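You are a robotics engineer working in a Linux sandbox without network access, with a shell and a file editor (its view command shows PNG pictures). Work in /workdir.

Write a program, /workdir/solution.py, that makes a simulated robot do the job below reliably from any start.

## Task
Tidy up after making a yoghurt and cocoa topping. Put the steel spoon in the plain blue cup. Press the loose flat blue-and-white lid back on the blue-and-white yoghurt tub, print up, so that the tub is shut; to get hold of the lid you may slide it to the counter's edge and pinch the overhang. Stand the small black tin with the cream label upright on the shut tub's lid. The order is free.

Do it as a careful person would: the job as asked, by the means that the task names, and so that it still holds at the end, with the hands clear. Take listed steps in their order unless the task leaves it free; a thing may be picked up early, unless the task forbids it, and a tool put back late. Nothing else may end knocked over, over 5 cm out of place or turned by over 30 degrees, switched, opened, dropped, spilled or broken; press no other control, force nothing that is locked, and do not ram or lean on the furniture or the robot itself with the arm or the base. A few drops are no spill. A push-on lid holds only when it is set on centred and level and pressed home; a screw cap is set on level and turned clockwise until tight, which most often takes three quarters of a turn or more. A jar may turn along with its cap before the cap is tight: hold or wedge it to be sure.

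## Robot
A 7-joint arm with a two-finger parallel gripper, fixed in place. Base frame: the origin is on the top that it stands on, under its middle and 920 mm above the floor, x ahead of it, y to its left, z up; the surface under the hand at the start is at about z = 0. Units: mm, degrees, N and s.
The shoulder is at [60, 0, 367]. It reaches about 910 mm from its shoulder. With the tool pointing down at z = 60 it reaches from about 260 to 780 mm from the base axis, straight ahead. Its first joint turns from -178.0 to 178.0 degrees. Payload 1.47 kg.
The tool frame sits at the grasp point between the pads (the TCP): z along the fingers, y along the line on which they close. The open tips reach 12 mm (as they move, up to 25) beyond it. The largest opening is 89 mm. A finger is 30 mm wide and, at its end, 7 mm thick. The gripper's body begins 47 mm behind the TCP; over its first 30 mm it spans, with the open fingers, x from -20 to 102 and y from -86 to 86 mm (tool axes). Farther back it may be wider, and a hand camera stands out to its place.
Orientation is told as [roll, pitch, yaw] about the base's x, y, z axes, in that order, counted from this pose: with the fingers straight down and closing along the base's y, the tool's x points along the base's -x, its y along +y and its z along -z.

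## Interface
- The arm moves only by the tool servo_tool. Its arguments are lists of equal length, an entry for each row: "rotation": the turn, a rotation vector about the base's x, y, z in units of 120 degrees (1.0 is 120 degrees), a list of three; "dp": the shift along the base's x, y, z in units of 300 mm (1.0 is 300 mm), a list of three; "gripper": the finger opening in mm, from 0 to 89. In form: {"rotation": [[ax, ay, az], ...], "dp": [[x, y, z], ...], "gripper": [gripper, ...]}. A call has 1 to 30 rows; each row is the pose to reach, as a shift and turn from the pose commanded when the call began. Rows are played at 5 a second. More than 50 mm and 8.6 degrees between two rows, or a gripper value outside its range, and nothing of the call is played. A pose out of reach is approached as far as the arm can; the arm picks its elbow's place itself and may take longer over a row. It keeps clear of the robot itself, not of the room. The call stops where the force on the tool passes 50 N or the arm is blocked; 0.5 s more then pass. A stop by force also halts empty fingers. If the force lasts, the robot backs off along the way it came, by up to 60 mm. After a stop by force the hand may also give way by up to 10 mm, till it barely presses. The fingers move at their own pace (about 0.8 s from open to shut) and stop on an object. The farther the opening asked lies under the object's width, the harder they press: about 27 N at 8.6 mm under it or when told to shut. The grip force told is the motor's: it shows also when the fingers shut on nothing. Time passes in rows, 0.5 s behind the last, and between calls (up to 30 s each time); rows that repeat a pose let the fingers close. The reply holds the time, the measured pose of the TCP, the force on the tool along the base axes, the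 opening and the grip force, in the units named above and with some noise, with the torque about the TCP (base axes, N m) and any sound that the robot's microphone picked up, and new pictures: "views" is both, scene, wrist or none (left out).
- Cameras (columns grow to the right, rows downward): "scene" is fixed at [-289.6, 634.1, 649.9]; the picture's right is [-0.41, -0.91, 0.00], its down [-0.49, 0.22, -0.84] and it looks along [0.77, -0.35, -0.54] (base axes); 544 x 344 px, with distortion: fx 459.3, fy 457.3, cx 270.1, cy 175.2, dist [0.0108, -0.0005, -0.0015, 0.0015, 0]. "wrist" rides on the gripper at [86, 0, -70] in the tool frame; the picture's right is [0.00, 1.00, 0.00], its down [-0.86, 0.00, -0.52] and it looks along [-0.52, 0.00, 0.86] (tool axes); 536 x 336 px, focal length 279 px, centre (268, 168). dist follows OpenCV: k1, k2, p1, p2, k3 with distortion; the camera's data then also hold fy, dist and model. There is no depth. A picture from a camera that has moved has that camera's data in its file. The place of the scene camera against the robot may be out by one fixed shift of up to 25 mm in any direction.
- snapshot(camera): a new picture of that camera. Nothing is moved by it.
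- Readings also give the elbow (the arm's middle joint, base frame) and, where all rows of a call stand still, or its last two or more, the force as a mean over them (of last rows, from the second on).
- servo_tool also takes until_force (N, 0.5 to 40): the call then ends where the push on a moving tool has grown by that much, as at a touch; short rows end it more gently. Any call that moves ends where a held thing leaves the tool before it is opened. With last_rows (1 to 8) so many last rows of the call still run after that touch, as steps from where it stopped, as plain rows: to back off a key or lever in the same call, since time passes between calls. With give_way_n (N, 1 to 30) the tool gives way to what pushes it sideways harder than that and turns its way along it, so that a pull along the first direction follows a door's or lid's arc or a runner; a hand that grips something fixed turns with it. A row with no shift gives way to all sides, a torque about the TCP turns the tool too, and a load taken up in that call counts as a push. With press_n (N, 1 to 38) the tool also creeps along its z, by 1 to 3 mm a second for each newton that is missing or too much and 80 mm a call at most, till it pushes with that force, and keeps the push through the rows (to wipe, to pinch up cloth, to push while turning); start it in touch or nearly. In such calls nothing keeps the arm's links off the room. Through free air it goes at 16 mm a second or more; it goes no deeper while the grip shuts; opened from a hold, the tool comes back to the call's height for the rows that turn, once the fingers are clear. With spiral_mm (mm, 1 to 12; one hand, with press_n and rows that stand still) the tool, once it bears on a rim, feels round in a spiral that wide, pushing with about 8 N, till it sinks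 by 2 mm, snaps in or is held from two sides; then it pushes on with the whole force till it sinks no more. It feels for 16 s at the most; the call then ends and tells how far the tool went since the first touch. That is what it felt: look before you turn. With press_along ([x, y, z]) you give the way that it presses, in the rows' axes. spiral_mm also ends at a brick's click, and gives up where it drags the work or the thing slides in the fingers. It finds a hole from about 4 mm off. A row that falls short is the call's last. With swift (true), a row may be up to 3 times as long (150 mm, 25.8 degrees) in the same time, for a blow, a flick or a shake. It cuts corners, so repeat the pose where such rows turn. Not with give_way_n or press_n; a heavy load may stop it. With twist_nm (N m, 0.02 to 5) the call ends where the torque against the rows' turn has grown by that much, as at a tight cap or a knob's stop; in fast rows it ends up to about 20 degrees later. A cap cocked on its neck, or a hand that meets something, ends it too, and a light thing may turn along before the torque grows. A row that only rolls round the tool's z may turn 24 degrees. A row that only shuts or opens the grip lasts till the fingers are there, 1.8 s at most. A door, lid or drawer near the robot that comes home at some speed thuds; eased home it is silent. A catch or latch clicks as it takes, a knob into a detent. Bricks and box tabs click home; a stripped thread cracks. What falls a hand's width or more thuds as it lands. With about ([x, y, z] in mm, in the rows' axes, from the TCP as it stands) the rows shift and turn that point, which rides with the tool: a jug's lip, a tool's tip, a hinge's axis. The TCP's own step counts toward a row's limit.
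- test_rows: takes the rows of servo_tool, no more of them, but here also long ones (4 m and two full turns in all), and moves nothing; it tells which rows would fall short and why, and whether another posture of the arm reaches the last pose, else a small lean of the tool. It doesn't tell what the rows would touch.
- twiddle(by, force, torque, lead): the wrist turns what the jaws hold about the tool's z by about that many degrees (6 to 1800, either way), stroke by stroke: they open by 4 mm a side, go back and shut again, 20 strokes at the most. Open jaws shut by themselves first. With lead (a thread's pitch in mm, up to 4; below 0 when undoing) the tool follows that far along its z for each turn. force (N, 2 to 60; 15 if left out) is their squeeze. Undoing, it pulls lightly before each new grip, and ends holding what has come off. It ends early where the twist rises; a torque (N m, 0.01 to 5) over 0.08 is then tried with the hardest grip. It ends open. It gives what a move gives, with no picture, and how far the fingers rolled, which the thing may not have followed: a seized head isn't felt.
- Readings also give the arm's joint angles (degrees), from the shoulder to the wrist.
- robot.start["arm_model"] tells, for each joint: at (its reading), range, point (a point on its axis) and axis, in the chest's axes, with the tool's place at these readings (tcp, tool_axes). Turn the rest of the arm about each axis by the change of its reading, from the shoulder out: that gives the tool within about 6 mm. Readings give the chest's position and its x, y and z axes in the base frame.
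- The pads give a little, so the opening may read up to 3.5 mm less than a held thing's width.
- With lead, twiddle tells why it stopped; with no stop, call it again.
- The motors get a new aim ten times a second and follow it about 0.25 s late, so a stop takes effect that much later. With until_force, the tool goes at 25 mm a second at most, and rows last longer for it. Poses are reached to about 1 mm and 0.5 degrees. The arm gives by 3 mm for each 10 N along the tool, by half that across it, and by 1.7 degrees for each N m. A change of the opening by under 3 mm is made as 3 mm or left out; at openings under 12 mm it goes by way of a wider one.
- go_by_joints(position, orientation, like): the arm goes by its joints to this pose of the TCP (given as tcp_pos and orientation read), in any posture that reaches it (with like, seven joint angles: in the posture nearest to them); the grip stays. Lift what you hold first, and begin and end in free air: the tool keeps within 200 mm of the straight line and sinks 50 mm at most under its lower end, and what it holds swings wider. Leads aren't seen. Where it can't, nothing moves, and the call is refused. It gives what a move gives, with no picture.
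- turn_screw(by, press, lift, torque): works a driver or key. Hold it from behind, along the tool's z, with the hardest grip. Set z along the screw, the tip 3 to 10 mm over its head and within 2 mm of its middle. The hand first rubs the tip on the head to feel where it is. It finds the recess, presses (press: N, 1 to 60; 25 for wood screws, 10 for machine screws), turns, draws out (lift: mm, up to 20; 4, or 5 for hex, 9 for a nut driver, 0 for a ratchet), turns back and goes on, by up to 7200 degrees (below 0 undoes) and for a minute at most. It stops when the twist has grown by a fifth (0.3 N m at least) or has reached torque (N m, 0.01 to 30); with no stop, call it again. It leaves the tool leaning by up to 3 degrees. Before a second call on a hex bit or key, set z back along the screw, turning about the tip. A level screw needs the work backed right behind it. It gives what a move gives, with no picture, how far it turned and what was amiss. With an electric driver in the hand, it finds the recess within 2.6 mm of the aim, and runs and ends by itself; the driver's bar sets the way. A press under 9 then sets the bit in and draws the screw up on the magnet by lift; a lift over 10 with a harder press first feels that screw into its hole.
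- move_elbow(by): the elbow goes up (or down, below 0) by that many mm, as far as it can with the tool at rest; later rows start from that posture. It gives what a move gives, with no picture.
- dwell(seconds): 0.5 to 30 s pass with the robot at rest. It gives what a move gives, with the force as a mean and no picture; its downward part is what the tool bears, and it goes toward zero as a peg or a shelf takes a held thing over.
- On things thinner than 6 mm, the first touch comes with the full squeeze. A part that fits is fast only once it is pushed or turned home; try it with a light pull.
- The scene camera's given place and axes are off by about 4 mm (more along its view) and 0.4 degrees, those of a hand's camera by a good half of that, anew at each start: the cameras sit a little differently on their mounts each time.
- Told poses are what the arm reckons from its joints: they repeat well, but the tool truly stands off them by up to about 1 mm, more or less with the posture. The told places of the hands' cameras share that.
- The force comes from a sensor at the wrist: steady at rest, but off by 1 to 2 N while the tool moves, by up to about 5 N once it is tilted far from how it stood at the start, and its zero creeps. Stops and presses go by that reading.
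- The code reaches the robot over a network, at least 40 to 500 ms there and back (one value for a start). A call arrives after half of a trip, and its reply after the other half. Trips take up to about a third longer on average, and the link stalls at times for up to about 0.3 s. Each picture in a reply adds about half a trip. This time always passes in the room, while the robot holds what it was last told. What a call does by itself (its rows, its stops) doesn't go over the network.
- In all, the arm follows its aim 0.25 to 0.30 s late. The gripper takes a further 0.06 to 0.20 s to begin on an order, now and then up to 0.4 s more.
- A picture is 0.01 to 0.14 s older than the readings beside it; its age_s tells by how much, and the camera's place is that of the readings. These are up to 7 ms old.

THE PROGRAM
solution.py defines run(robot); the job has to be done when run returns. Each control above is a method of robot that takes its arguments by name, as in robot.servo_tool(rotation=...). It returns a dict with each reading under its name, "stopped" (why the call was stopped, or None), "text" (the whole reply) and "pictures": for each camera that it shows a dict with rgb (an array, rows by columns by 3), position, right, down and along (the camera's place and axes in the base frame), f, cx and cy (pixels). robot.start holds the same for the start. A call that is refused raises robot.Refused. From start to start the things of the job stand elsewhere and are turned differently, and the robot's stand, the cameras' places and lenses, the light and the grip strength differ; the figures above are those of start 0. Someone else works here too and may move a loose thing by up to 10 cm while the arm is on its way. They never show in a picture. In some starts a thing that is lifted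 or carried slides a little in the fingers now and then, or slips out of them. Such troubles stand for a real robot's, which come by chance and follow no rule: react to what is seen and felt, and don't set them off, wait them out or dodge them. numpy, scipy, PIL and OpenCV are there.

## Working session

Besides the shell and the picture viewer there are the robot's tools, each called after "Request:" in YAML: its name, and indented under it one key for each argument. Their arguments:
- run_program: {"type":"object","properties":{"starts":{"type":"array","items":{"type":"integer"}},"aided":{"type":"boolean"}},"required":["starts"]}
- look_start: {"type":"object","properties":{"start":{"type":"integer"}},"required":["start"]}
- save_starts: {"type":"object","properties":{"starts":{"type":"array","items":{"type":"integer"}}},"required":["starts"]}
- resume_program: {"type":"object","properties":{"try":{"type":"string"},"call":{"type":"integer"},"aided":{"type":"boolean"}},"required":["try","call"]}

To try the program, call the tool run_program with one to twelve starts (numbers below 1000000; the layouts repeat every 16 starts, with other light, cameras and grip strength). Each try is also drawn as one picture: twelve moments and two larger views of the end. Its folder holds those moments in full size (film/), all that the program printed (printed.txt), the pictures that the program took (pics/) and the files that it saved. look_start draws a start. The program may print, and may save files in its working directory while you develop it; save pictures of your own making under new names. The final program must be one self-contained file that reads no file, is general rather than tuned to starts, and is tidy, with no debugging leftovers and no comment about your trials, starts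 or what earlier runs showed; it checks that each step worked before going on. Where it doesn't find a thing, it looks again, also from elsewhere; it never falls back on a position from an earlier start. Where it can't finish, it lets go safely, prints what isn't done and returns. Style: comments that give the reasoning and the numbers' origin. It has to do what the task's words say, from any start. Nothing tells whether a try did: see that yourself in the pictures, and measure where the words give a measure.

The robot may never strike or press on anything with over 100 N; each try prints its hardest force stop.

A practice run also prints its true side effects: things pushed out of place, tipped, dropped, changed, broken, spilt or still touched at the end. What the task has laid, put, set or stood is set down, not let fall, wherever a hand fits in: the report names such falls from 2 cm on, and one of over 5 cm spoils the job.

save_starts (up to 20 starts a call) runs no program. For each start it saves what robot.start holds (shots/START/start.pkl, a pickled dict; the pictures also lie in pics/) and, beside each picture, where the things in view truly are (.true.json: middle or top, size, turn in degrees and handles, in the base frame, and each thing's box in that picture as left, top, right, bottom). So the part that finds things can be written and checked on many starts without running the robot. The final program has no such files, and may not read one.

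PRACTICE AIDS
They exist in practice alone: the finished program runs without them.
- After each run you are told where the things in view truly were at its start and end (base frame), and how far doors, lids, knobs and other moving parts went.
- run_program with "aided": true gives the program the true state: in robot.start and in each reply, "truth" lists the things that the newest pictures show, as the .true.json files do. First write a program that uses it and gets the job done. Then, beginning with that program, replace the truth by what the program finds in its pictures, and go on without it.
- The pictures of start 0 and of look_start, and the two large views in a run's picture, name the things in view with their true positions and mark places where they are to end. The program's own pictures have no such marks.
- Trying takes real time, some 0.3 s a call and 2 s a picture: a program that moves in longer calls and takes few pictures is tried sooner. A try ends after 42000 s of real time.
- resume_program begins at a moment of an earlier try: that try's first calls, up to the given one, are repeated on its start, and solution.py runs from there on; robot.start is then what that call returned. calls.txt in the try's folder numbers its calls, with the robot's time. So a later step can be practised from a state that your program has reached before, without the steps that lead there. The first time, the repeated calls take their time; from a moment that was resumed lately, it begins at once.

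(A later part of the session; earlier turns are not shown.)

Request:
run_program:
  starts: [88,104,80,81]
  aided: true

```text
start 88: the program ran to its end; ended at 335 s after 165 calls; force stops 0; side effects: none; picture: runs/071_start88/film.png
truly, at the start (base frame, mm): cupping spoon middle [518.0, 91.0, 7.0], turned 92.0 degrees; bean cup middle [709.0, 38.0, 43.0], turned 33.0 degrees; dairy tub middle [812.0, 307.0, 55.0], turned 68.0 degrees; cocoa tin middle [919.0, -11.0, 43.0], turned 106.0 degrees; lid middle [680.0, 214.0, 5.0], turned -135.0 degrees
truly, at the end (base frame, mm): cupping spoon middle [726.0, 8.0, 76.0], turned 119.0 degrees; bean cup middle [709.0, 38.0, 43.0], turned 33.0 degrees; dairy tub middle [812.0, 307.0, 55.0], turned 68.0 degrees; cocoa tin middle [812.0, 306.0, 155.0], turned 120.0 degrees; lid middle [812.0, 307.0, 108.0], turned -112.0 degrees; cocoa tin lid middle [812.0, 306.0, 213.0], turned 120.0 degrees
truly, parts that move: kettle lid turns from 0 (shut) to 82 (open) degrees: -0 at the start, -0 to -0 on the way, -0 at the end; kettle switch turns from 0 (shut) to 14 (open) degrees: -0 at the start, -0 to -0 on the way, -0 at the end; bottle fridge door turns from 0 (shut) to 100 (open) degrees: 0 at the start, 0 to 0 on the way, 0 at the end
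All is done.

start 104: the program ran to its end; ended at 498 s after 219 calls; force stops 0; side effects: none; picture: runs/071_start104/film.png
truly, at the start (base frame, mm): cupping spoon middle [518.0, 91.0, 7.0], turned 92.0 degrees; bean cup middle [709.0, 38.0, 43.0], turned 33.0 degrees; dairy tub middle [812.0, 307.0, 55.0], turned 68.0 degrees; cocoa tin middle [919.0, -11.0, 43.0], turned 106.0 degrees; lid middle [680.0, 214.0, 5.0], turned -135.0 degrees
truly, at the end (base frame, mm): cupping spoon middle [723.0, 10.0, 73.0], turned 120.0 degrees; bean cup middle [709.0, 38.0, 43.0], turned 33.0 degrees; lid middle [812.0, 307.0, 108.0], turned -114.0 degrees; cocoa tin lid middle [811.0, 309.0, 213.0], turned 118.0 degrees
truly, parts that move: kettle lid turns from 0 (shut) to 82 (open) degrees: -0 at the start, -0 to -0 on the way, -0 at the end; kettle switch turns from 0 (shut) to 14 (open) degrees: -0 at the start, -0 to -0 on the way, -0 at the end; bottle fridge door turns from 0 (shut) to 100 (open) degrees: 0 at the start, 0 to 0 on the way, 0 at the end
All is done.

start 80: the program ran to its end; ended at 377 s after 165 calls; force stops 0; side effects: none; picture: runs/071_start80/film.png
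truly, at the start (base frame, mm): cupping spoon middle [341.0, 403.0, 7.0], turned 175.0 degrees; bean cup middle [405.0, 171.0, 43.0], turned 25.0 degrees; dairy tub middle [487.0, 679.0, 55.0], turned -76.0 degrees; cocoa tin middle [606.0, 583.0, 43.0], turned 169.0 degrees; lid middle [330.0, 532.0, 5.0], turned -90.0 degrees
truly, at the end (base frame, mm): cupping spoon middle [417.0, 141.0, 73.0], turned 114.0 degrees; bean cup middle [405.0, 171.0, 43.0], turned 26.0 degrees; dairy tub middle [487.0, 679.0, 55.0], turned -76.0 degrees; cocoa tin middle [487.0, 679.0, 155.0], turned 173.0 degrees; lid middle [487.0, 679.0, 108.0], turned -63.0 degrees; cocoa tin lid middle [487.0, 679.0, 213.0], turned 173.0 degrees; recipe block middle [750.0, 730.0, 95.0], turned -90.0 degrees
truly, parts that move: kettle lid turns from 0 (shut) to 82 (open) degrees: -0 at the start, -0 to -0 on the way, -0 at the end; kettle switch turns from 0 (shut) to 14 (open) degrees: -0 at the start, -0 to -0 on the way, -0 at the end; bottle fridge door turns from 0 (shut) to 100 (open) degrees: 0 at the start, 0 to 0 on the way, 0 at the end; shop grinder run switch turns from 8 (shut) to -8 (open) degrees: 8 at the start, 8 to 8 on the way, 8 at the end
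All is done.

start 81: the program ran to its end; ended at 478 s after 203 calls; force stops 0; side effects: none; picture: runs/071_start81/film.png
truly, at the start (base frame, mm): cupping spoon middle [422.0, 371.0, 7.0], turned 27.0 degrees; bean cup middle [612.0, 502.0, 43.0], turned 25.0 degrees; dairy tub middle [470.0, 505.0, 55.0], turned 0.0 degrees; cocoa tin middle [750.0, 419.0, 43.0], turned 58.0 degrees; lid middle [330.0, 533.0, 5.0], turned -90.0 degrees
truly, at the end (base frame, mm): cupping spoon middle [617.0, 534.0, 74.0], turned -99.0 degrees; bean cup middle [612.0, 502.0, 43.0], turned 24.0 degrees; lid middle [470.0, 505.0, 108.0], turned -98.0 degrees; cocoa tin lid middle [470.0, 506.0, 213.0], turned 78.0 degrees; kettle lid middle [616.0, 97.0, 215.0], turned to -0.0 degrees (shut 0.0, open 82.0)
truly, parts that move: kettle lid turns from 0 (shut) to 82 (open) degrees: -0 at the start, -0 to -0 on the way, -0 at the end; kettle switch turns from 0 (shut) to 14 (open) degrees: -0 at the start, -0 to -0 on the way, -0 at the end; bottle fridge door turns from 0 (shut) to 100 (open) degrees: 0 at the start, 0 to 0 on the way, 0 at the end
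stand_tin: the tin did not come down on the lid
All is done.
```

```bash
cd /workdir && python dev/sum.py 071 2>&1 | tail -40; cat runs/071_start81/printed.txt; tail -70 runs/071_start81/trace.txt | cut -c1-220
```

```text
071_start80 t 376.0 lid:22.9 lid:23.1 lid:5.1 lid:15.9  hold [-0. -0.4 65.7] 0.5 /[-0.8, -0.2, 67.1] lid:4.6 1N@143.1 10N@142.6 18N@142.5 26N@142.3 3N@141.9*B 1N@141.9 f38.7 f38.7 f30.8 f29.9 spoon:38.2 tin:29.9
071_start81 t 477.1 lid:24.8 lid:23.1 lid:14.5 lid:15.1  hold [ 0. -0.4 65.7] 0.5 /[ 0.3, 1.3, 65.8] lid:3.1 0N@143.4 3N@142.6 1N@140.7 11N@140.2 17N@139.9 26N@138.4* 21N@138.3 12N@138.3 5N@138.4 2N@138.5 f53.7 f54.8 f52.8 f53.2 spoon:53.9 tin:52.7 
    ! the tin did not come down on the lid @158
    tin:49.5
071_start88 t 334.5 lid:24.4 lid:24.3 lid:8.4 lid:16.4  hold [-0. 0. 65.7] 0.0 /[ 0.4, -0.5, 65.1] lid:5.3 1N@142.7 11N@142.0 18N@140.9* 12N@141.1 6N@141.2 3N@141.4 f39.2 f39.2 f55.6 f81.8 tin:57.3 spoon:36.6
071_start104 t 497.3 lid:24.3 lid:24.2 lid:7.1 lid:16.2  hold [-0. -0. 65.7] 0.0 /[-1. , 1. , 68.5] lid:5.5 0N@145.1 2N@142.7 10N@142.2 18N@142.0 25N@141.8 3N@141.2*B 1N@141.4 f38.8 f38.8 f56.1 f82.7 tin:55.3 spoon:36.5
stand_tin: the tin did not come down on the lid
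All is done.
    grasp [ 8. 57. 36.]
153 can_follow<carry<set_tin_down<stand_tin every row is in reach
154 move<visit<carry<set_tin_down<stand_tin t 373.8 [439.9, 347.7, 244.7] F [0.4, 0.4, -0.8] w 69.2 q [ 66   9 -15 127 -51  40 106]    [cocoa tin [435 349 215] tilt 32 yaw 51.0] [cocoa tin lid [464 341 264] tilt 32 yaw 5
155 glance<set_tin_down<stand_tin PIC 38  [cocoa tin lid [465 341 264] tilt 32 yaw 51.0]
    seen lid [469.9 505.4 113. ] 1.00 err [-0.1  0.4]
156 move<visit<set_tin_down<stand_tin t 377.5 [462.2, 506.8, 219.8] F [0.5, 0.4, -0.9] w 69.2 q [ 68  36  -9  92 -40  50 102]    [cocoa tin [457 508 190] tilt 31 yaw 52.0] [cocoa tin lid [487 501 239] tilt 31 yaw 52.0]
157 feel<set_tin_down<stand_tin t 381.1 [462.8, 507.2, 196.9] F [0.6, 0.5, 0.6] w 69.2 q [ 68  38  -9  92 -41  48 103] stopped in row 14: the force on the tool changed by as much    [cocoa tin [458 509 167] tilt 31 yaw 5
158 sight_grasp<set_tin_down<stand_tin PIC 39 
    grasp [ 8. 57. 36.]
    RECOVER <run_path>.Trouble: the tin did not come down on the lid
159 move<leave<recover t 383.9 [462.0, 506.8, 219.7] F [0.2, 0.2, -0.9] w 69.2 q [ 68  36  -8  91 -40  51 101]    [cocoa tin [457 508 190] tilt 32 yaw 52.0] [cocoa tin lid [486 501 239] tilt 32 yaw 52.0]
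160 move<leave<recover t 386.8 [439.1, 348.2, 245.2] F [0.3, 0.5, -1.0] w 69.2 q [ 65   9 -13 127 -51  41 106]    [cocoa tin [434 350 216] tilt 32 yaw 52.0] [cocoa tin lid [463 342 265] tilt 32 yaw 52.0]
161 move<leave<recover t 391.0 [721.6, 422.0, 245.3] F [0.4, 0.3, -0.9] w 69.2 q [ 40  53  -6  64 -30  40  61]    [cocoa tin [717 423 216] tilt 31 yaw 62.0] [cocoa tin lid [747 420 265] tilt 31 yaw 62.0]
162 move<leave<recover t 393.6 [741.7, 420.5, 87.0] F [0.1, -0.1, -1.2] w 69.2 q [ 39  75  -9  49 -30  33  66]    [cocoa tin [737 421  57] tilt 32 yaw 62.0] [cocoa tin lid [767 419 107] tilt 32 yaw 62.0]
163 feel<leave<recover t 395.3 [741.9, 420.1, 84.1] F [0.5, 0.5, 0.6] w 69.2 q [ 39  76  -9  48 -30  33  66] stopped in row 5: the force on the tool changed by as much a   [cocoa tin [737 421  55] tilt 32 yaw 62.0] [coco
164 grip<release<leave<recover t 396.8 [741.4, 420.3, 85.0] F [-0.6, 0.4, 1.6] w 75.2 q [ 39  75  -9  49 -30  33  66]    [cocoa tin [715 424  46] tilt 6 yaw 56.0] [cocoa tin lid [721 423 104] tilt 6 yaw 56.0]
165 feel<release<leave<recover t 398.6 [741.4, 420.9, 84.9] F [-0.4, 0.4, 1.8] w 75.2 q [ 39  75  -8  48 -29  33  65] stopped in row 5: the force on the tool changed by as much a   [cocoa tin lid [721 424 104] tilt 6 yaw
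166 grip<release<leave<recover t 400.0 [740.9, 419.9, 84.9] F [0.1, 0.4, 0.5] w 84.4 q [ 39  75  -8  49 -30  33  65]    [cocoa tin lid [721 423 104] tilt 6 yaw 56.0]
167 move<leave<recover t 401.2 [713.2, 421.5, 96.9] F [0.5, 0.3, 0.1] w 84.4 q [ 43  67 -11  63 -32  28  71]    [cocoa tin [710 424  43] tilt 0 yaw 56.0] [cocoa tin lid [710 424 100] tilt 0 yaw 56.0]
168 move<leave<recover t 402.7 [694.1, 424.5, 142.0] F [0.4, 0.2, 0.0] w 84.4 q [ 45  58 -11  72 -33  28  71]   
169 move<leave<recover t 405.5 [655.6, 426.0, 310.5] F [0.3, 0.1, 0.2] w 84.4 q [ 48  37  -9  79 -30  42  65]   
170 jump<view<find<tin_on_tub<stand_tin t 407.9 [717.3, 400.0, 315.7] F [0.6, 0.0, -0.1] w 84.4 q [32 41  0 72  0 36  0]   
171 grip<view<find<tin_on_tub<stand_tin t 409.3 [717.3, 400.0, 315.9] F [0.4, 0.2, -0.1] w 88.8 q [31 41  0 72  0 36  0]   
172 view<find<tin_on_tub<stand_tin PIC 40 
    seen tin [709.9 424.8 115. ] 1.00 err [-0.1  0.8]
173 jump<view<find<stand_tin t 413.4 [445.9, 476.0, 315.6] F [0.1, -0.1, -0.1] w 88.8 q [ 50  11   1 118   0  20   0]   
174 view<find<stand_tin PIC 41 
    seen tin [710.5 424.5 115. ] 0.79 err [0.5 0.5]
    seen lid [469.9 505.2 113. ] 1.00 err [-0.1  0.2]
    plans the tin [(49.5, [-3.0, 8.0, 57.0, 36.0, 245.0]), (49.6, [-3.0, 8.0, 57.0, 36.0, 245.0]), (50.4, [-3.0, 8.0, 57.0, 36.0, 290.0]), (50.5, [-3.0, 8.0, 57.0, 36.0, 290.0])] [ 44.  46.  -8.  75. -32.  36.  66.] cam 
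175 jump<stand_tin t 420.2 [615.7, 429.6, 309.9] F [0.1, 0.4, -0.1] w 88.8 q [ 51  31 -10  88 -33  40  69]   
176 grip<stand_tin t 421.9 [615.4, 429.8, 310.1] F [0.4, 0.4, 0.0] w 84.0 q [ 51  31 -10  88 -33  40  69]   
177 can_follow<stand_tin every row is in reach
178 move<visit<stand_tin t 425.1 [655.5, 429.1, 141.6] F [0.4, 0.3, 0.3] w 84.0 q [ 49  52 -14  82 -36  25  77]   
179 glance<stand_tin PIC 42 
    seen tin [710.2 424.9 115. ] 1.00 err [0.2 0.9]
180 move<visit<stand_tin t 427.8 [673.0, 426.3, 97.9] F [0.3, 0.2, 0.3] w 84.0 q [ 48  60 -14  75 -35  23  76]   
181 glance<stand_tin PIC 43 
    seen tin [710.  424.9 115. ] 1.00 err [-0.   0.9]
182 feel<creep<stand_tin t 432.3 [702.0, 425.7, 57.2] F [0.4, 0.1, 0.0] w 84.0 q [ 44  70 -13  63 -33  25  73]   
183 grip<take<stand_tin t 433.9 [701.5, 425.6, 56.4] F [0.2, 0.1, 0.4] w 69.6 q [ 44  71 -13  63 -33  25  74]    [cocoa tin [710 425  43] tilt 0 yaw 56.0] [cocoa tin lid [710 425 100] tilt 0 yaw 56.0]
184 move<visit<stand_tin t 435.1 [701.6, 425.3, 86.5] F [0.5, 0.3, -0.8] w 69.6 q [ 44  66 -12  66 -33  26  72]    [cocoa tin [710 425  72] tilt 0 yaw 56.0] [cocoa tin lid [710 425 130] tilt 0 yaw 56.0]
185 move<visit<stand_tin t 437.7 [682.3, 427.2, 245.2] F [0.4, 0.3, -1.0] w 69.6 q [ 45  46  -9  75 -30  36  65]    [cocoa tin [691 427 231] tilt 0 yaw 56.0] [cocoa tin lid [691 427 289] tilt 0 yaw 56.0]
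186 sight_grasp<set_tin_down<stand_tin PIC 44  [cocoa tin [691 427 232] tilt 0 yaw 56.0]
    grasp [ 8. 57. 36.]
187 can_follow<carry<set_tin_down<stand_tin every row is in reach
188 move<visit<carry<set_tin_down<stand_tin t 445.6 [436.4, 661.7, 245.7] F [0.3, 0.1, -0.9] w 69.6 q [ 69  50  -5  67 -35  45  73]    [cocoa tin [445 664 232] tilt 0 yaw 75.0] [cocoa tin lid [445 664 290] tilt 0 yaw 75.
189 glance<set_tin_down<stand_tin PIC 45 
    seen lid [469.8 505.  113. ] 1.00 err [-0.2 -0. ]
190 move<visit<set_tin_down<stand_tin t 449.4 [463.1, 503.0, 219.4] F [0.4, 0.4, -0.9] w 69.2 q [ 64  28 -11 108 -49  24  82]    [cocoa tin [471 505 205] tilt 1 yaw 78.0] [cocoa tin lid [471 506 263] tilt 1 yaw 78.0]
191 feel<set_tin_down<stand_tin t 455.7 [462.4, 503.1, 170.1] F [0.3, -0.2, 0.9] w 69.2 q [ 66  34 -14 107 -53  19  89] stopped in row 28: the force on the tool changed by as much    [cocoa tin [470 505 156] tilt 1 yaw 7
192 sight_grasp<set_tin_down<stand_tin PIC 46 
    grasp [ 8. 57. 36.]
    seen tin [469.9 505.2 228. ] 1.00 err [-0.1  0.2]
193 grip<release<set_tin_down<stand_tin t 460.5 [462.4, 503.1, 170.1] F [0.2, 0.3, 0.2] w 75.6 q [ 66  34 -14 107 -53  19  89]    [cocoa tin [470 506 155] tilt 0 yaw 78.0] [cocoa tin lid [470 506 213] tilt 0 yaw 78.0]
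194 feel<release<set_tin_down<stand_tin t 461.5 [462.4, 503.1, 170.1] F [0.1, 0.4, 0.2] w 75.6 q [ 66  34 -14 107 -53  19  89]   
195 grip<release<set_tin_down<stand_tin t 462.9 [462.2, 503.0, 169.9] F [0.3, 0.2, 0.3] w 88.8 q [ 66  34 -14 107 -53  19  89]   
196 move<leave<set_tin_down<stand_tin t 464.7 [413.4, 489.5, 238.7] F [0.4, 0.4, 0.3] w 88.8 q [ 69  20 -12 116 -52  26  87]   
197 move<leave<set_tin_down<stand_tin t 466.8 [394.7, 484.2, 340.6] F [0.4, 0.4, 0.2] w 88.8 q [ 68   8  -7 116 -42  38  76]   
198 jump<view<find<tin_on_tub<stand_tin t 468.4 [434.5, 491.8, 373.1] F [0.7, 0.1, 0.2] w 88.8 q [ 56  11   1 106 -28  41  53]   
199 view<find<tin_on_tub<stand_tin PIC 47 
    seen tin [470.  505.6 228. ] 1.00 err [-0.  -0.4]
200 jump<view<find<spoon_in_cup<look_over t 472.3 [585.2, 477.2, 315.3] F [0.1, -0.3, 0.0] w 88.8 q [41 28  1 93 -1 28  0]   
201 view<find<spoon_in_cup<look_over PIC 48 
    seen cup [611.9 502.6  85. ] 0.93 err [-0.1  0.6]
    seen cup [611.9 502.6  85. ] 0.93 err [-0.1  0.6]
202 jump<view<find<tin_on_tub<look_over t 477.1 [446.7, 476.7, 373.1] F [0.4, 0.1, 0.2] w 88.8 q [ 46   7   6 113  -1  29   1]   
203 view<find<tin_on_tub<look_over PIC 49 
    seen tin [470.2 505.9 228. ] 1.00 err [ 0.2 -0.1]
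cpu 120.635163444
```

```bash
cd /workdir && cat src/5_job.py
```

```text
# ----------------------------------------------------------------------------------------- job

SEE = {"lid": see_lid, "tub": see_tub, "cup": see_cup, "tin": see_tin, "spoon": see_spoon}
SURE = 0.62     # the things score 0.7 to 1 in a clear view, their look-alikes under 0.6


class Job:
    def __init__(self, robot):
        self.robot, self.arm, self.room = robot, Arm(robot), Room()
        self.kinematics = Kinematics(robot.start)
        self.planner = Planner(self.kinematics, self.room)
        self.known = {}       # name -> its newest sighting
        self.done = set()     # the things that are where they belong
        self.missed = {}      # name -> where a close look failed to show it
        self.trail = []       # the stops that lead back to free air
        self.taken_at = None  # the stop of the trail at which the held thing was taken
        self.taken_width = 0.0
        self.last_view = None
        self.presses = 0

    # ---- getting about

    def enter(self, plans, what):
        """Goes to the start of the best plan that the robot can follow, and returns its route."""
        for plan in plans[:10]:
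            entry = plan.route.stops[0]
            if self.arm.jump(entry.p, entry.R, plan.first):
                if abs(self.arm.opening - entry.opening) > 1:
                    self.arm.grip(entry.opening)
                if len(plan.route.stops) == 1 or self.arm.can_follow(plan.route.stops[1:]):
                    self.trail = [entry]
                    return plan.route
        raise Trouble(f"there is no clear way to {what}")

    def plan(self, routes):
        return self.planner.rank(routes, self.arm.q, by_joints=True)

    def plan_on(self, stop, q, routes):
        """Plans for going on from a stop, at which the arm has the joint angles q."""
        return self.planner.rank([r._replace(stops=[stop] + r.stops) for r in routes], q, by_joints=False)

    def plan_fetch(self, picks, places):
        """Ranks the best ways to take a thing by how well it can then be put down."""
        plans = []
        for pick in self.plan(picks)[:30]:
            sequel = self.plan_on(pick.route.stops[-1], pick.last, places(*pick.route.choice))
            if sequel:
                plans.append(pick._replace(cost=pick.cost + sequel[0].cost, sequel=sequel[0].route))
            if len(plans) == 6:
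                break
        return sorted(plans, key=lambda plan: plan.cost)

    def visit(self, *stops):
        for stop in stops:
            self.arm.move(stop.p, stop.R)
            self.trail.append(stop)

    def creep(self, stop, step=3.0):
        """The last stretch to a thing, on which the hand should meet nothing."""
        if self.arm.feel(stop.p, 6.0, step):
            raise Trouble("the hand met something on its way")
        self.trail.append(stop)

    def take(self, name, least, most):
        self.taken_at, self.taken_width = self.trail[-1], 0.0
        self.arm.grip(0.0)
        self.taken_width = self.arm.width
        if not least <= self.arm.width <= most:
            raise Trouble(f"the fingers did not close on the {name}")

    def let_go(self, way_out, step=15.0):
        """Opens the fingers and leaves by these stops."""
        self.taken_at, self.trail = None, way_out[::-1]
        self.arm.grip(way_out[0].opening)
        self.leave(step)

    def release(self, stop):
        """Parts the fingers a little, and sinks them to the stop before they open.

        A tin that has slipped hangs on them by its cap, and would follow one of them as they open.
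        """
        self.taken_at = None
        self.arm.grip(self.arm.width + 6)
        self.arm.feel(stop.p, 6.0)
        self.arm.grip(stop.opening)

    def leave(self, step=18.0):
        """Goes back along the trail. What is still held is put back where it was taken."""
        while self.trail:
            stop = self.trail.pop()
            if stop is self.taken_at:
                self.arm.feel(stop.p, 4.0)
                self.release(stop)
            else:
                self.arm.move(stop.p, stop.R, step)
                step = 18.0

    def recover(self):
        """Gets the hand empty and into free air after any trouble."""
        if any(word in (self.arm.reply.get("stopped") or "") for word in ("force", "blocked")):
            self.room.bumps.append(Stop(self.arm.p, self.arm.R))
        for _ in range(len(self.trail) + 2):
            try:
                if self.taken_at is not None and self.arm.width < max(self.taken_width - 20, 1.5):
                    # It has slipped out and may lie on the trail now, so the way out is straight up.
                    inwards = 30 * unit(self.kinematics.shoulder - self.arm.p)
                    self.trail = [Stop(at(self.arm.p + inwards, max(self.arm.p[2], TRAVEL_Z)), self.arm.R)]
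                    self.taken_at = None
                    if self.arm.width > 1.5:    # the fingers may be on the knob of the fallen tin
                        self.arm.grip(OPEN)
                return self.leave()
            except Trouble:
                continue

    # ---- looking

    def remember(self, name, sighting):
        self.known[name] = sighting
        self.room.things[name] = shapes(name, sighting)
        if name == "lid" and self.covered() and ("tub" not in self.known or apart(self.known["tub"].p, sighting.p) > 22):
            self.remember("tub", Sighting(sighting.score, at(sighting.p, TUB_H)))
        return sighting

    def covered(self):
        return "lid" in self.known and self.known["lid"].p[2] > TUB_H

    def view(self, target, height=TRAVEL_Z + 110):
        """A picture from over the target, or from as near to that as the arm reaches."""
        self.enter(self.plan(view_routes(target, height, self.kinematics.shoulder)), "a place to look from")
        self.trail, self.last_view = [], self.arm.picture()
        return self.last_view

    def on_counter(self, sightings):
        return (s for s in sightings if self.room.edge is None or -25 < self.room.edge.inside(s.p) < COUNTER_DEPTH)

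    def take_stock(self, pictures, names):
        """Notes where these things show best; views from straight above count most."""
        for name in names:
            seen = [s._replace(score=s.score - picture.slant(s.p) / 400)
                    for picture in pictures for s in self.on_counter(SEE[name](picture)) if s.score >= SURE]
            if seen:
                self.remember(name, best(seen, 0))
        if self.room.clutter is not None:
            for picture in pictures:
                self.room.clutter.add(picture, [part for parts in self.room.things.values() for part in parts])
            self.room.clutter.update()

    def loose(self):
        """The things that are still to be kept track of."""
        settled = self.done | ({"tub"} if self.covered() else set()) | ({"cup"} if "spoon" in self.done else set())
        return [name for name in SEE if name not in settled]

    def survey(self, spread=1.0):
        """Pictures of the counter from its edge to its back, 600 mm to each side of the lid's place."""
        edge, pictures = self.room.edge, []
        for along, inside in ((400, 150), (300, 430), (100, 430), (-100, 430), (-300, 430), (-400, 220), (-150, 150), (130, 150)):
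            try:
                pictures.append(self.view(edge.point + spread * (along * edge.along + inside * edge.inward), 500))
            except Trouble:
                continue    # that place is under the robot or far out of its reach
        return pictures

    def first_sight_of_lid(self):
        """The lid from above. The fixed camera gives hints; failing that, the arm looks round."""
        pictures = [self.arm.picture(), self.arm.picture("scene")]
        hints = sorted((peak for picture in pictures for peak in best_places(picture, lid_look, LID_H)), key=lambda peak: -peak[0])
        ahead = azimuth(self.arm.p - self.kinematics.shoulder)
        around = [at(self.kinematics.shoulder + 480 * heading(ahead + turn), LID_H) for turn in (0, 35, -35, 70, -70)]
        for place, height in [(hint, TRAVEL_Z + 110) for _, hint in hints[:3]] + [(place, 600) for place in around]:
            try:
                picture = self.view(place, height)
                lid = best(see_lid(picture), SURE)
                if lid and picture.slant(lid.p) > 10:
                    picture = self.view(lid.p)
                    lid = best(see_lid(picture), SURE)
            except Trouble:
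                continue
            if lid:
                return self.remember("lid", lid), picture
        raise Trouble("the lid is nowhere to be seen")

    def calibrate(self):
        """Sights the lid's label from two sides and two heights, to learn how the camera sits."""
        lid, pictures, labels = self.known["lid"].p, [], []
        away = azimuth(lid - self.kinematics.shoulder)

        def stops(_, yaw, low):
            R = leaning(away + yaw, CAMERA_LEAN)
            return [Stop(at(lid + aside * R[:, 1], z) - R @ CAMERA_AT, R)
                    for aside, z in ((-130, TRAVEL_Z + 110), (0, low), (130, TRAVEL_Z + 110))]

        for side in (1, -1):
            choices = [(side * yaw, low) for yaw in (90, 70, 50, 30) for low in (230, 270, 330)]
            route = self.enter(self.plan(routes_for(stops, None, choices, lambda yaw, low: (low - abs(yaw)) / 10)), "the lid")
            for stop in route.stops:
                self.trail = [route.stops[0]]
                self.arm.move(stop.p, stop.R)
                picture = self.arm.picture()
                label = best(see_lid(picture, [LID_H], near=lid, within=130), 0.8)
                if label:
                    pictures.append(picture)
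                    labels.append(self.remember("lid", label).p)
            self.trail = []
        error = camera_error(pictures, labels) if len(labels) >= 4 else None
        if error is None:
            raise Trouble("the sightings of the lid disagree")
        self.arm.camera_error = error
        return pictures

    def get_bearings(self):
        lid, picture = self.first_sight_of_lid()
        self.room.edge = Edge([picture], lid.p)
        pictures = self.survey()
        self.room.edge = Edge(pictures + [picture], lid.p)
        self.take_stock(pictures + [picture], ["tub", "cup", "tin", "spoon"])
        pictures += self.calibrate()
        self.room.edge = Edge([picture.correct(self.arm.camera_error) for picture in pictures], lid.p)
        self.room.clutter = Clutter(self.room.edge)
        self.take_stock(pictures, [])

    def find(self, name):
        """Where a thing is now, from straight above. Looks round, from ever new places, if it has gone."""
        spreads = [1.0, 0.8, 0.6]
        for _ in range(8):
            if name in self.known:
                aim = self.known[name].p
                picture = self.view(aim, max(TRAVEL_Z + 110, aim[2] + 250))
                seen = best(self.on_counter(SEE[name](picture)), SURE)
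                self.take_stock([picture], [other for other in self.loose() if other != name])
                if seen and np.linalg.norm(self.remember(name, seen).p - aim) < 40:
                    return seen
                if seen:
                    continue
                del self.known[name]
                self.room.things.pop(name, None)
            if not spreads:
                break
            self.take_stock(self.survey(spreads.pop(0)), {name, *self.loose()})
        raise Trouble(f"the {name} is nowhere to be seen")

    def confirm(self, name, seen):
        """Takes in what a close look showed of a thing that should be where it was.

        If it does not show, the step starts over from above. Should it then be found at the same
        place, it is only hidden from this side, and the look from above holds.
        """
        before = self.known[name]
        if seen is None:
            if name in self.missed and apart(self.missed[name], before.p) < 6:
                return before
            self.missed[name] = before.p
            raise Trouble(f"the {name} is not where it was")
        self.remember(name, seen)
        if apart(seen.p, before.p) > 10 or (seen.way is not None and seen.way @ before.way < 0.98):
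            raise Trouble(f"the {name} has been moved")
        return seen

    def glance(self, name):
        return self.confirm(name, best(SEE[name](self.arm.picture(), near=self.known[name].p, within=130)))

    def carry(self, routes, what):
        """Carries what is held to the first stop of the best route from here, and gives its choice."""
        here = self.trail[-1]._replace(p=self.arm.p, R=self.arm.R)
        for plan in self.plan_on(here, self.arm.q, routes)[:10]:
            if self.arm.can_follow(plan.route.stops[1:]):
                self.visit(plan.route.stops[1])
                return plan.route.choice
        raise Trouble(f"there is no clear way to {what}")

    def azimuths(self, target, spread):
        """Ways to come at a target: round the one from the robot and the one from the counter's edge."""
        middle = azimuth(unit(at(target - self.kinematics.shoulder, 0)) + self.room.edge.inward)
        return middle + np.arange(-spread, spread + 1, 10.0)

    # ---- the lid

    def push_lid(self, lid):
        edge = self.room.edge
        out = azimuth(-edge.inward)

        def price(az, length, lean):
            goal = lid.p + length * heading(az)
            room_to_pinch = edge.into_aisle(goal - 400 * edge.inward)
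            return abs(az - out) / 5 + lean / 8 + max(200 - room_to_pinch, 0) / 8 + 25 * (edge.inside(goal) > OVERHANG_AT + 1)

        pushes = [(out + turn, (edge.inside(lid.p) - OVERHANG_AT) / np.cos(np.radians(turn))) for turn in range(-60, 61, 10)]
        pushes += [(out + turn, 70.0) for turn in (-110, -90, 90, 110)]    # aside first, if it is hemmed in
        choices = [(*push, lean) for push in pushes for lean in (0, 14, 28)]
        route = self.enter(self.plan(routes_for(push_stops, lid.p, choices, price)), "push the lid")
        self.visit(route.stops[1])
        lid = self.glance("lid")
        over, behind, pushed, *way_out = push_stops(lid.p, *route.choice)[2:]
        self.visit(over)
        self.creep(behind)
        if self.arm.feel(pushed.p, 8.0, step=5.0):
            self.trail[2:] = [over._replace(p=self.arm.p + 60 * UP)]
            raise Trouble("the lid does not slide")
        self.remember("lid", lid._replace(p=lid.p + route.choice[1] * heading(route.choice[0])))
        self.trail = way_out[::-1]
        self.leave()

    def sight_hold(self, picture):
        hold = see_held_lid(picture, self.arm.p, self.arm.R)
        if hold is None or hold.droop > 20:
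            raise Trouble("the lid sits badly in the fingers")
        return hold

    def check_tub(self, picture):
        """A check only: seen from the side, the tub's distance is too unsure to aim by."""
        tub = self.known["tub"]
        self.confirm("tub", tub if tub_stands_at(picture, tub.p) else None)

    def cover_tub(self, lid):
        inward, tub = azimuth(self.room.edge.inward), self.known["tub"].p

        def places(az, side, inwards, hold=MEANT_HOLD):
            return routes_for(cover_stops, tub, [(way, side * lid.way[2], hold) for way in self.azimuths(tub, 90)])

        choices = [(inward + turn, side, inwards) for turn in range(-30, 31, 10) for side in (1, -1) for inwards in (50, 0)]
        picks = routes_for(pinch_stops, lid, choices, lambda az, side, inwards: abs(az - inward) / 10 + 4 * (not inwards))
        route = self.enter(self.plan_fetch(picks, places), "pinch the lid")
        _, look, before, grip, *lifted = route.stops
        self.visit(look)
        self.glance("lid")      # a check only: this view is too flat to aim by
        self.visit(before)
        self.creep(grip)
        self.take("lid", 6.0, 12.0)
        self.visit(*lifted)
        del self.room.things["lid"]
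        az, side, hold = self.carry(places(*route.choice, self.sight_hold(self.arm.picture())), "the tub")
        for stage in (1, 2):
            self.visit(cover_stops(tub, az, side, hold)[stage])
            picture = self.arm.picture()
            hold = self.sight_hold(picture)
            self.check_tub(picture)
        over, low, hooked, free, *way_out = cover_stops(tub, az, side, hold)[2:]
        self.visit(over)
        # The tub tips at about 2 N and would fling the lid off as it rocked back, so nothing may bear on it.
        unloaded = self.arm.weigh()
        for stop in (low, hooked):
            self.arm.feel(stop.p, 2.0)
            self.arm.ease(unloaded)
        if self.arm.p[2] > hooked.p[2] + 9:
            raise Trouble("the lid does not come down on the tub")
        self.check_tub(self.arm.picture())
        self.remember("lid", Sighting(1.0, at(tub, SHUT_H), UP))
        self.taken_at, self.trail, self.arm.opening = None, way_out[::-1], free.opening
        self.arm.move(self.arm.p + free.p - hooked.p, step=1.0)
        self.arm.ease(unloaded)
        self.let_go([stop._replace(p=stop.p + self.arm.p - free.p) for stop in way_out], step=4.0)

    def press_lid(self, lid, in_doubt):
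        choices = [(az, tilt) for az in self.azimuths(lid.p, 90)[::2] for tilt in (10, 20, 30, 40, 50)]
        route = self.enter(self.plan(routes_for(press_stops, lid.p, choices, lambda az, tilt: tilt / 15)), "press the lid")
        _, high, over, seated = route.stops
        self.visit(high, over)
        if not self.arm.feel(seated.p - 8 * UP, 2.0):
            raise Trouble("the lid is not on the tub")
        # A lid that is off by a millimetre or more rides on the rim, 3 mm too high. Under a light
        # finger it slides there without tipping the tub, and drops in as it passes the middle.
        shut = False
        if in_doubt or self.arm.p[2] > seated.p[2] + 1.2:
            shut |= self.arm.bear_down(3, at(self.known["tub"].p - lid.p, 0))
        if in_doubt or self.arm.p[2] > seated.p[2] + 1.2:
            shut |= self.arm.bear_down(3, spiral_mm=10 if in_doubt else 6)
        # The arm bends sideways under load, so the force rises and falls by steps, giving way.
        # A stretched arm counts as blocked after a call of over 28 N, so the top force comes at once.
        for force in (12, 20, 27, 38):
            shut |= self.arm.bear_down(force, give_way_n=1)
            if self.arm.reply["stopped"] or (shut and force >= 20):
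                break
        for force in (28, 19, 11, 5, 1.5):
            if force < self.arm.force[2]:
                self.arm.bear_down(force, give_way_n=1)
        if shut:
            self.done.add("lid")
        self.arm.move(self.arm.p + 35 * UP)
        self.trail.pop()
        self.leave()

    def shut_tub(self):
        for _ in range(8):
            lid = self.find("lid")
            if self.covered():
                self.press_lid(lid, in_doubt=self.presses > 0)
                self.presses += 1
            elif self.room.edge.inside(lid.p) > OVERHANG_AT + 5:
                self.push_lid(lid)
            else:
                self.find("tub")
                self.cover_tub(lid)
            if "lid" in self.done:
                return

    # ---- the spoon

    def spoon_in_cup(self):
        cup = self.find("cup")
        way = None if best(see_spoon(self.last_view), 0.8) else see_handle_in_cup(self.last_view, cup.p)
        if way is not None:
            self.remember("cup", cup._replace(way=way))
            self.room.things.pop("spoon", None)
            self.done.add("spoon")
        return way is not None

    def spoon_routes(self):
        """The routes that take the spoon, and a function that gives those that put it in the cup."""
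        spoon, cup = self.known["spoon"], self.known["cup"].p

        def price(az, tilt, aside, carry_z):    # the handle is best left pointing away from later work
            later = [self.known[name].p for name in ("tin", "tub") if name in self.known and "tin" not in self.done]
            return tilt / 8 + sum(max(220 - apart(cup + 80 * heading(az), place), 0) / 10 for place in later)

        def places(askew, turn, carry_z):
            choices = [(az, tilt, aside, carry_z) for az in self.azimuths(cup, 120)[::2] for tilt in (55, 63) for aside in (-90, 90)]
            return routes_for(dip_stops, cup, choices, price)

        choices = product((0, -6, 6), (0, -120, 120), (260, 330))
        return routes_for(spoon_stops, spoon, choices, lambda askew, turn, z: abs(askew) + abs(turn) / 60 + z / 50), places

    def slide_spoon(self, spoon):
        """Slides the spoon away from whatever leaves the hand no room to take it."""
        routes = []
        for length, way in product((40, 80), AROUND[::3]):
            moved = spoon._replace(p=spoon.p + length * way)
            pick = self.plan(routes_for(spoon_stops, moved, [(0, 0, TRAVEL_Z)]))
            if pick and all(self.room.edge.inside(c) > radius for c, radius, _ in shapes("spoon", moved)):
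                choices = product(range(0, 360, 30), (10, 25, 40), [length * way])
                routes += routes_for(slide_stops, spoon, choices, lambda az, tilt, _: pick[0].cost + tilt / 10 + length / 20)
        route = self.enter(self.plan(routes), "slide the spoon")
        _, high, over, touch, _, *way_out = route.stops
        self.visit(high, over)
        self.arm.feel(touch.p - 6 * UP, 2.0)
        self.arm.bear_down(3, route.choice[2])
        self.remember("spoon", spoon._replace(p=spoon.p + route.choice[2]))
        self.trail = way_out[::-1]
        self.leave()

    def stow_spoon(self):
        if self.spoon_in_cup():
            return
        spoon = self.find("spoon")
        if not self.plan(self.spoon_routes()[0]):
            self.slide_spoon(spoon)
            self.find("spoon")
        picks, places = self.spoon_routes()
        route = self.enter(self.plan_fetch(picks, places), "the spoon")
        self.visit(route.stops[1])
        over, grip, *lifted = spoon_stops(self.glance("spoon"), *route.choice)[2:]
        self.visit(over)
        self.glance("spoon")    # a check only: this view is too flat to aim by
        # The handle is only 3 mm thick, so the tips first feel for the counter.
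        self.arm.feel(grip.p - 3 * UP, 2.5)
        self.visit(grip._replace(p=self.arm.p + 1.2 * UP))
        self.take("spoon", 2.0, 12.0)
        self.visit(*lifted)
        del self.room.things["spoon"]
        choice = self.carry(places(*route.choice), "the cup")
        high, over, down, *way_out = dip_stops(self.glance("cup").p, *choice)[1:]
        self.visit(high)
        if self.arm.feel(over.p, 3.0, step=5.0):
            raise Trouble("the spoon did not go into the cup")
        self.arm.feel(down.p - 8 * UP, 1.5)
        self.let_go(way_out)
        if not self.spoon_in_cup():
            raise Trouble("the spoon does not show in the cup")

    # ---- the tin

    def tin_on_tub(self):
        """Its whole foot must be over the lid."""
        tin, lid = self.find("tin").p, self.known["lid"].p
        if tin[2] > SHUT_H + CAP_H and apart(tin, lid) < LID_R - TIN_R:
            self.done.add("tin")
            return True
        return False

    def tin_routes(self):
        """The routes that take the tin, and a function that gives those that stand it on the lid."""
        tin, lid = self.known["tin"].p, self.known["lid"].p

        def places(az, grasp, carry_z):
            # A tin that has pivoted wants an almost level hand. Failing that, it rights itself from a lean.
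            tilts = {min(grasp.tilt, most) for most in (90, 80, 70)}
            choices = product(self.azimuths(lid, 90), tilts, (1, -1), [carry_z], [grasp])
            return routes_for(stack_stops, lid, choices, lambda way, final, *_: 2 * (grasp.tilt - final))

        def price(az, grasp, carry_z):
            return 3 * (grasp.ahead - 8) + abs(grasp.tilt - 54) / 6 + carry_z / 50

        # The arm reaches farthest at a tilt of 54. If that is not enough, the tin is taken nearer the tips.
        grasps = [Grasp(8, TIN_GRIP, tilt) for tilt in (36, 45, 54, 60, 66)]
        grasps += [Grasp(ahead, TIN_GRIP, tilt) for ahead in (13, 18) for tilt in (48, 54)]
        return routes_for(tin_stops, tin, product(self.azimuths(tin, 70), grasps, (245, 290)), price), places

    def sight_grasp(self, last):
        return see_held_tin(self.arm.picture(), self.arm.p, self.arm.R, last)

    def stand_tin(self):
        if "lid" not in self.done or self.tin_on_tub():
            return
        tin = self.known["tin"].p
        if tin[2] < SHUT_H + CAP_H:     # else it stands on the lid, off the middle, and hides it
            self.find("lid")
        picks, places = self.tin_routes()
        route = self.enter(self.plan_fetch(picks, places), "the tin")
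        for stage in (1, 2):
            self.visit(tin_stops(tin, *route.choice)[stage])
            tin = self.glance("tin").p
        grip, *lifted = tin_stops(tin, *route.choice)[3:]
        self.creep(grip, step=5.0)
        self.take("tin", 64.0, 72.5)
        self.visit(*lifted)
        del self.room.things["tin"]
        self.set_tin_down(places, *route.choice)
        if not self.tin_on_tub():
            raise Trouble("the tin does not stand on the middle of the lid")

    def set_tin_down(self, places, az, grasp, carry_z):
        """The tin may slip at any time. If it has by the time it touches, it is lifted and aimed anew."""
        lid, grasp = self.known["lid"].p, self.sight_grasp(grasp)
        for _ in range(4):
            choice = self.carry(places(az, grasp, carry_z), "the tub")
            self.glance("lid")      # a check only: the look from above is the better one
            over, down, free, *way_out = stack_stops(lid, *choice)[1:]
            self.visit(over)
            touched = self.arm.feel(down.p - 8 * UP, 2.5)
            meant, grasp = grasp, self.sight_grasp(grasp)
            if grasp is meant:
                break
            self.visit(over._replace(p=over.p + 20 * UP))
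        if not touched or self.arm.p[2] > down.p[2] + 8:
            raise Trouble("the tin did not come down on the lid")
        self.remember("tin", Sighting(1.0, lid + KNOB_H * UP))
        self.trail = way_out[::-1]
        self.release(free)
        self.leave()

    # ---- the whole

    def foresee(self, routes, **changes):
        """The best plan for these routes if things had other shapes; one of endless cost if none."""
        things = self.room.things
        self.room.things = {name: parts for name, parts in {**things, **changes}.items() if parts}
        plans = self.plan_fetch(*routes)
        self.room.things = things
        return plans[0] if plans else Plan(np.inf, None, None, None)

    def tin_goes_first(self):
        """The spoon's handle may bar the way to the tin, and the tall stack that to the spoon or cup."""
        if self.done != {"lid"} or len(self.known) < len(SEE):
            return False
        stacked = shapes("tin", Sighting(1.0, self.known["lid"].p + KNOB_H * UP))
        spoon_now, spoon_later = self.foresee(self.spoon_routes()), self.foresee(self.spoon_routes(), tin=stacked)
        if spoon_now.route is None:
            return spoon_later.route is not None
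        filled = shapes("cup", self.known["cup"]._replace(way=heading(spoon_now.sequel.choice[0])))
        tin_now, tin_later = self.foresee(self.tin_routes()), self.foresee(self.tin_routes(), cup=filled, spoon=[])
        return tin_now.cost + spoon_later.cost + 5 < spoon_now.cost + tin_later.cost

    def look_over(self):
        """A last look at the spoon and the tin: the one may have been upset while the other was seen to."""
        for name, in_place in (("spoon", self.spoon_in_cup), ("tin", self.tin_on_tub)):
            if name in self.done and not in_place():
                self.done.remove(name)

    def attempt(self, step):
        """Runs a step. Besides Trouble, a picture in which nothing can be fitted may end it."""
        try:
            return step()
        except (Trouble, self.robot.Refused, ValueError, LookupError, cv2.error) as trouble:
            print(f"{step.__name__}: {trouble}")
            self.recover()


TASKS = {"lid": "the lid is not pressed on the tub", "spoon": "the spoon is not in the cup", "tin": "the tin is not on the tub"}


def run(robot):
    job = Job(robot)
    for _ in range(6):
        if job.room.clutter is None:
            job.attempt(job.get_bearings)
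        if job.room.clutter is None:
            continue
        steps = [("spoon", job.stow_spoon), ("tin", job.stand_tin)]
        if "lid" not in job.done:
            job.attempt(job.shut_tub)
        for name, step in steps[::-1] if job.attempt(job.tin_goes_first) else steps:
            if name not in job.done:
                job.attempt(step)
        if job.done == set(TASKS):
            job.attempt(job.look_over)
        if job.done == set(TASKS):
            print("All is done.")
            return
    print("Not done:", "; ".join(text for name, text in TASKS.items() if name not in job.done))
```

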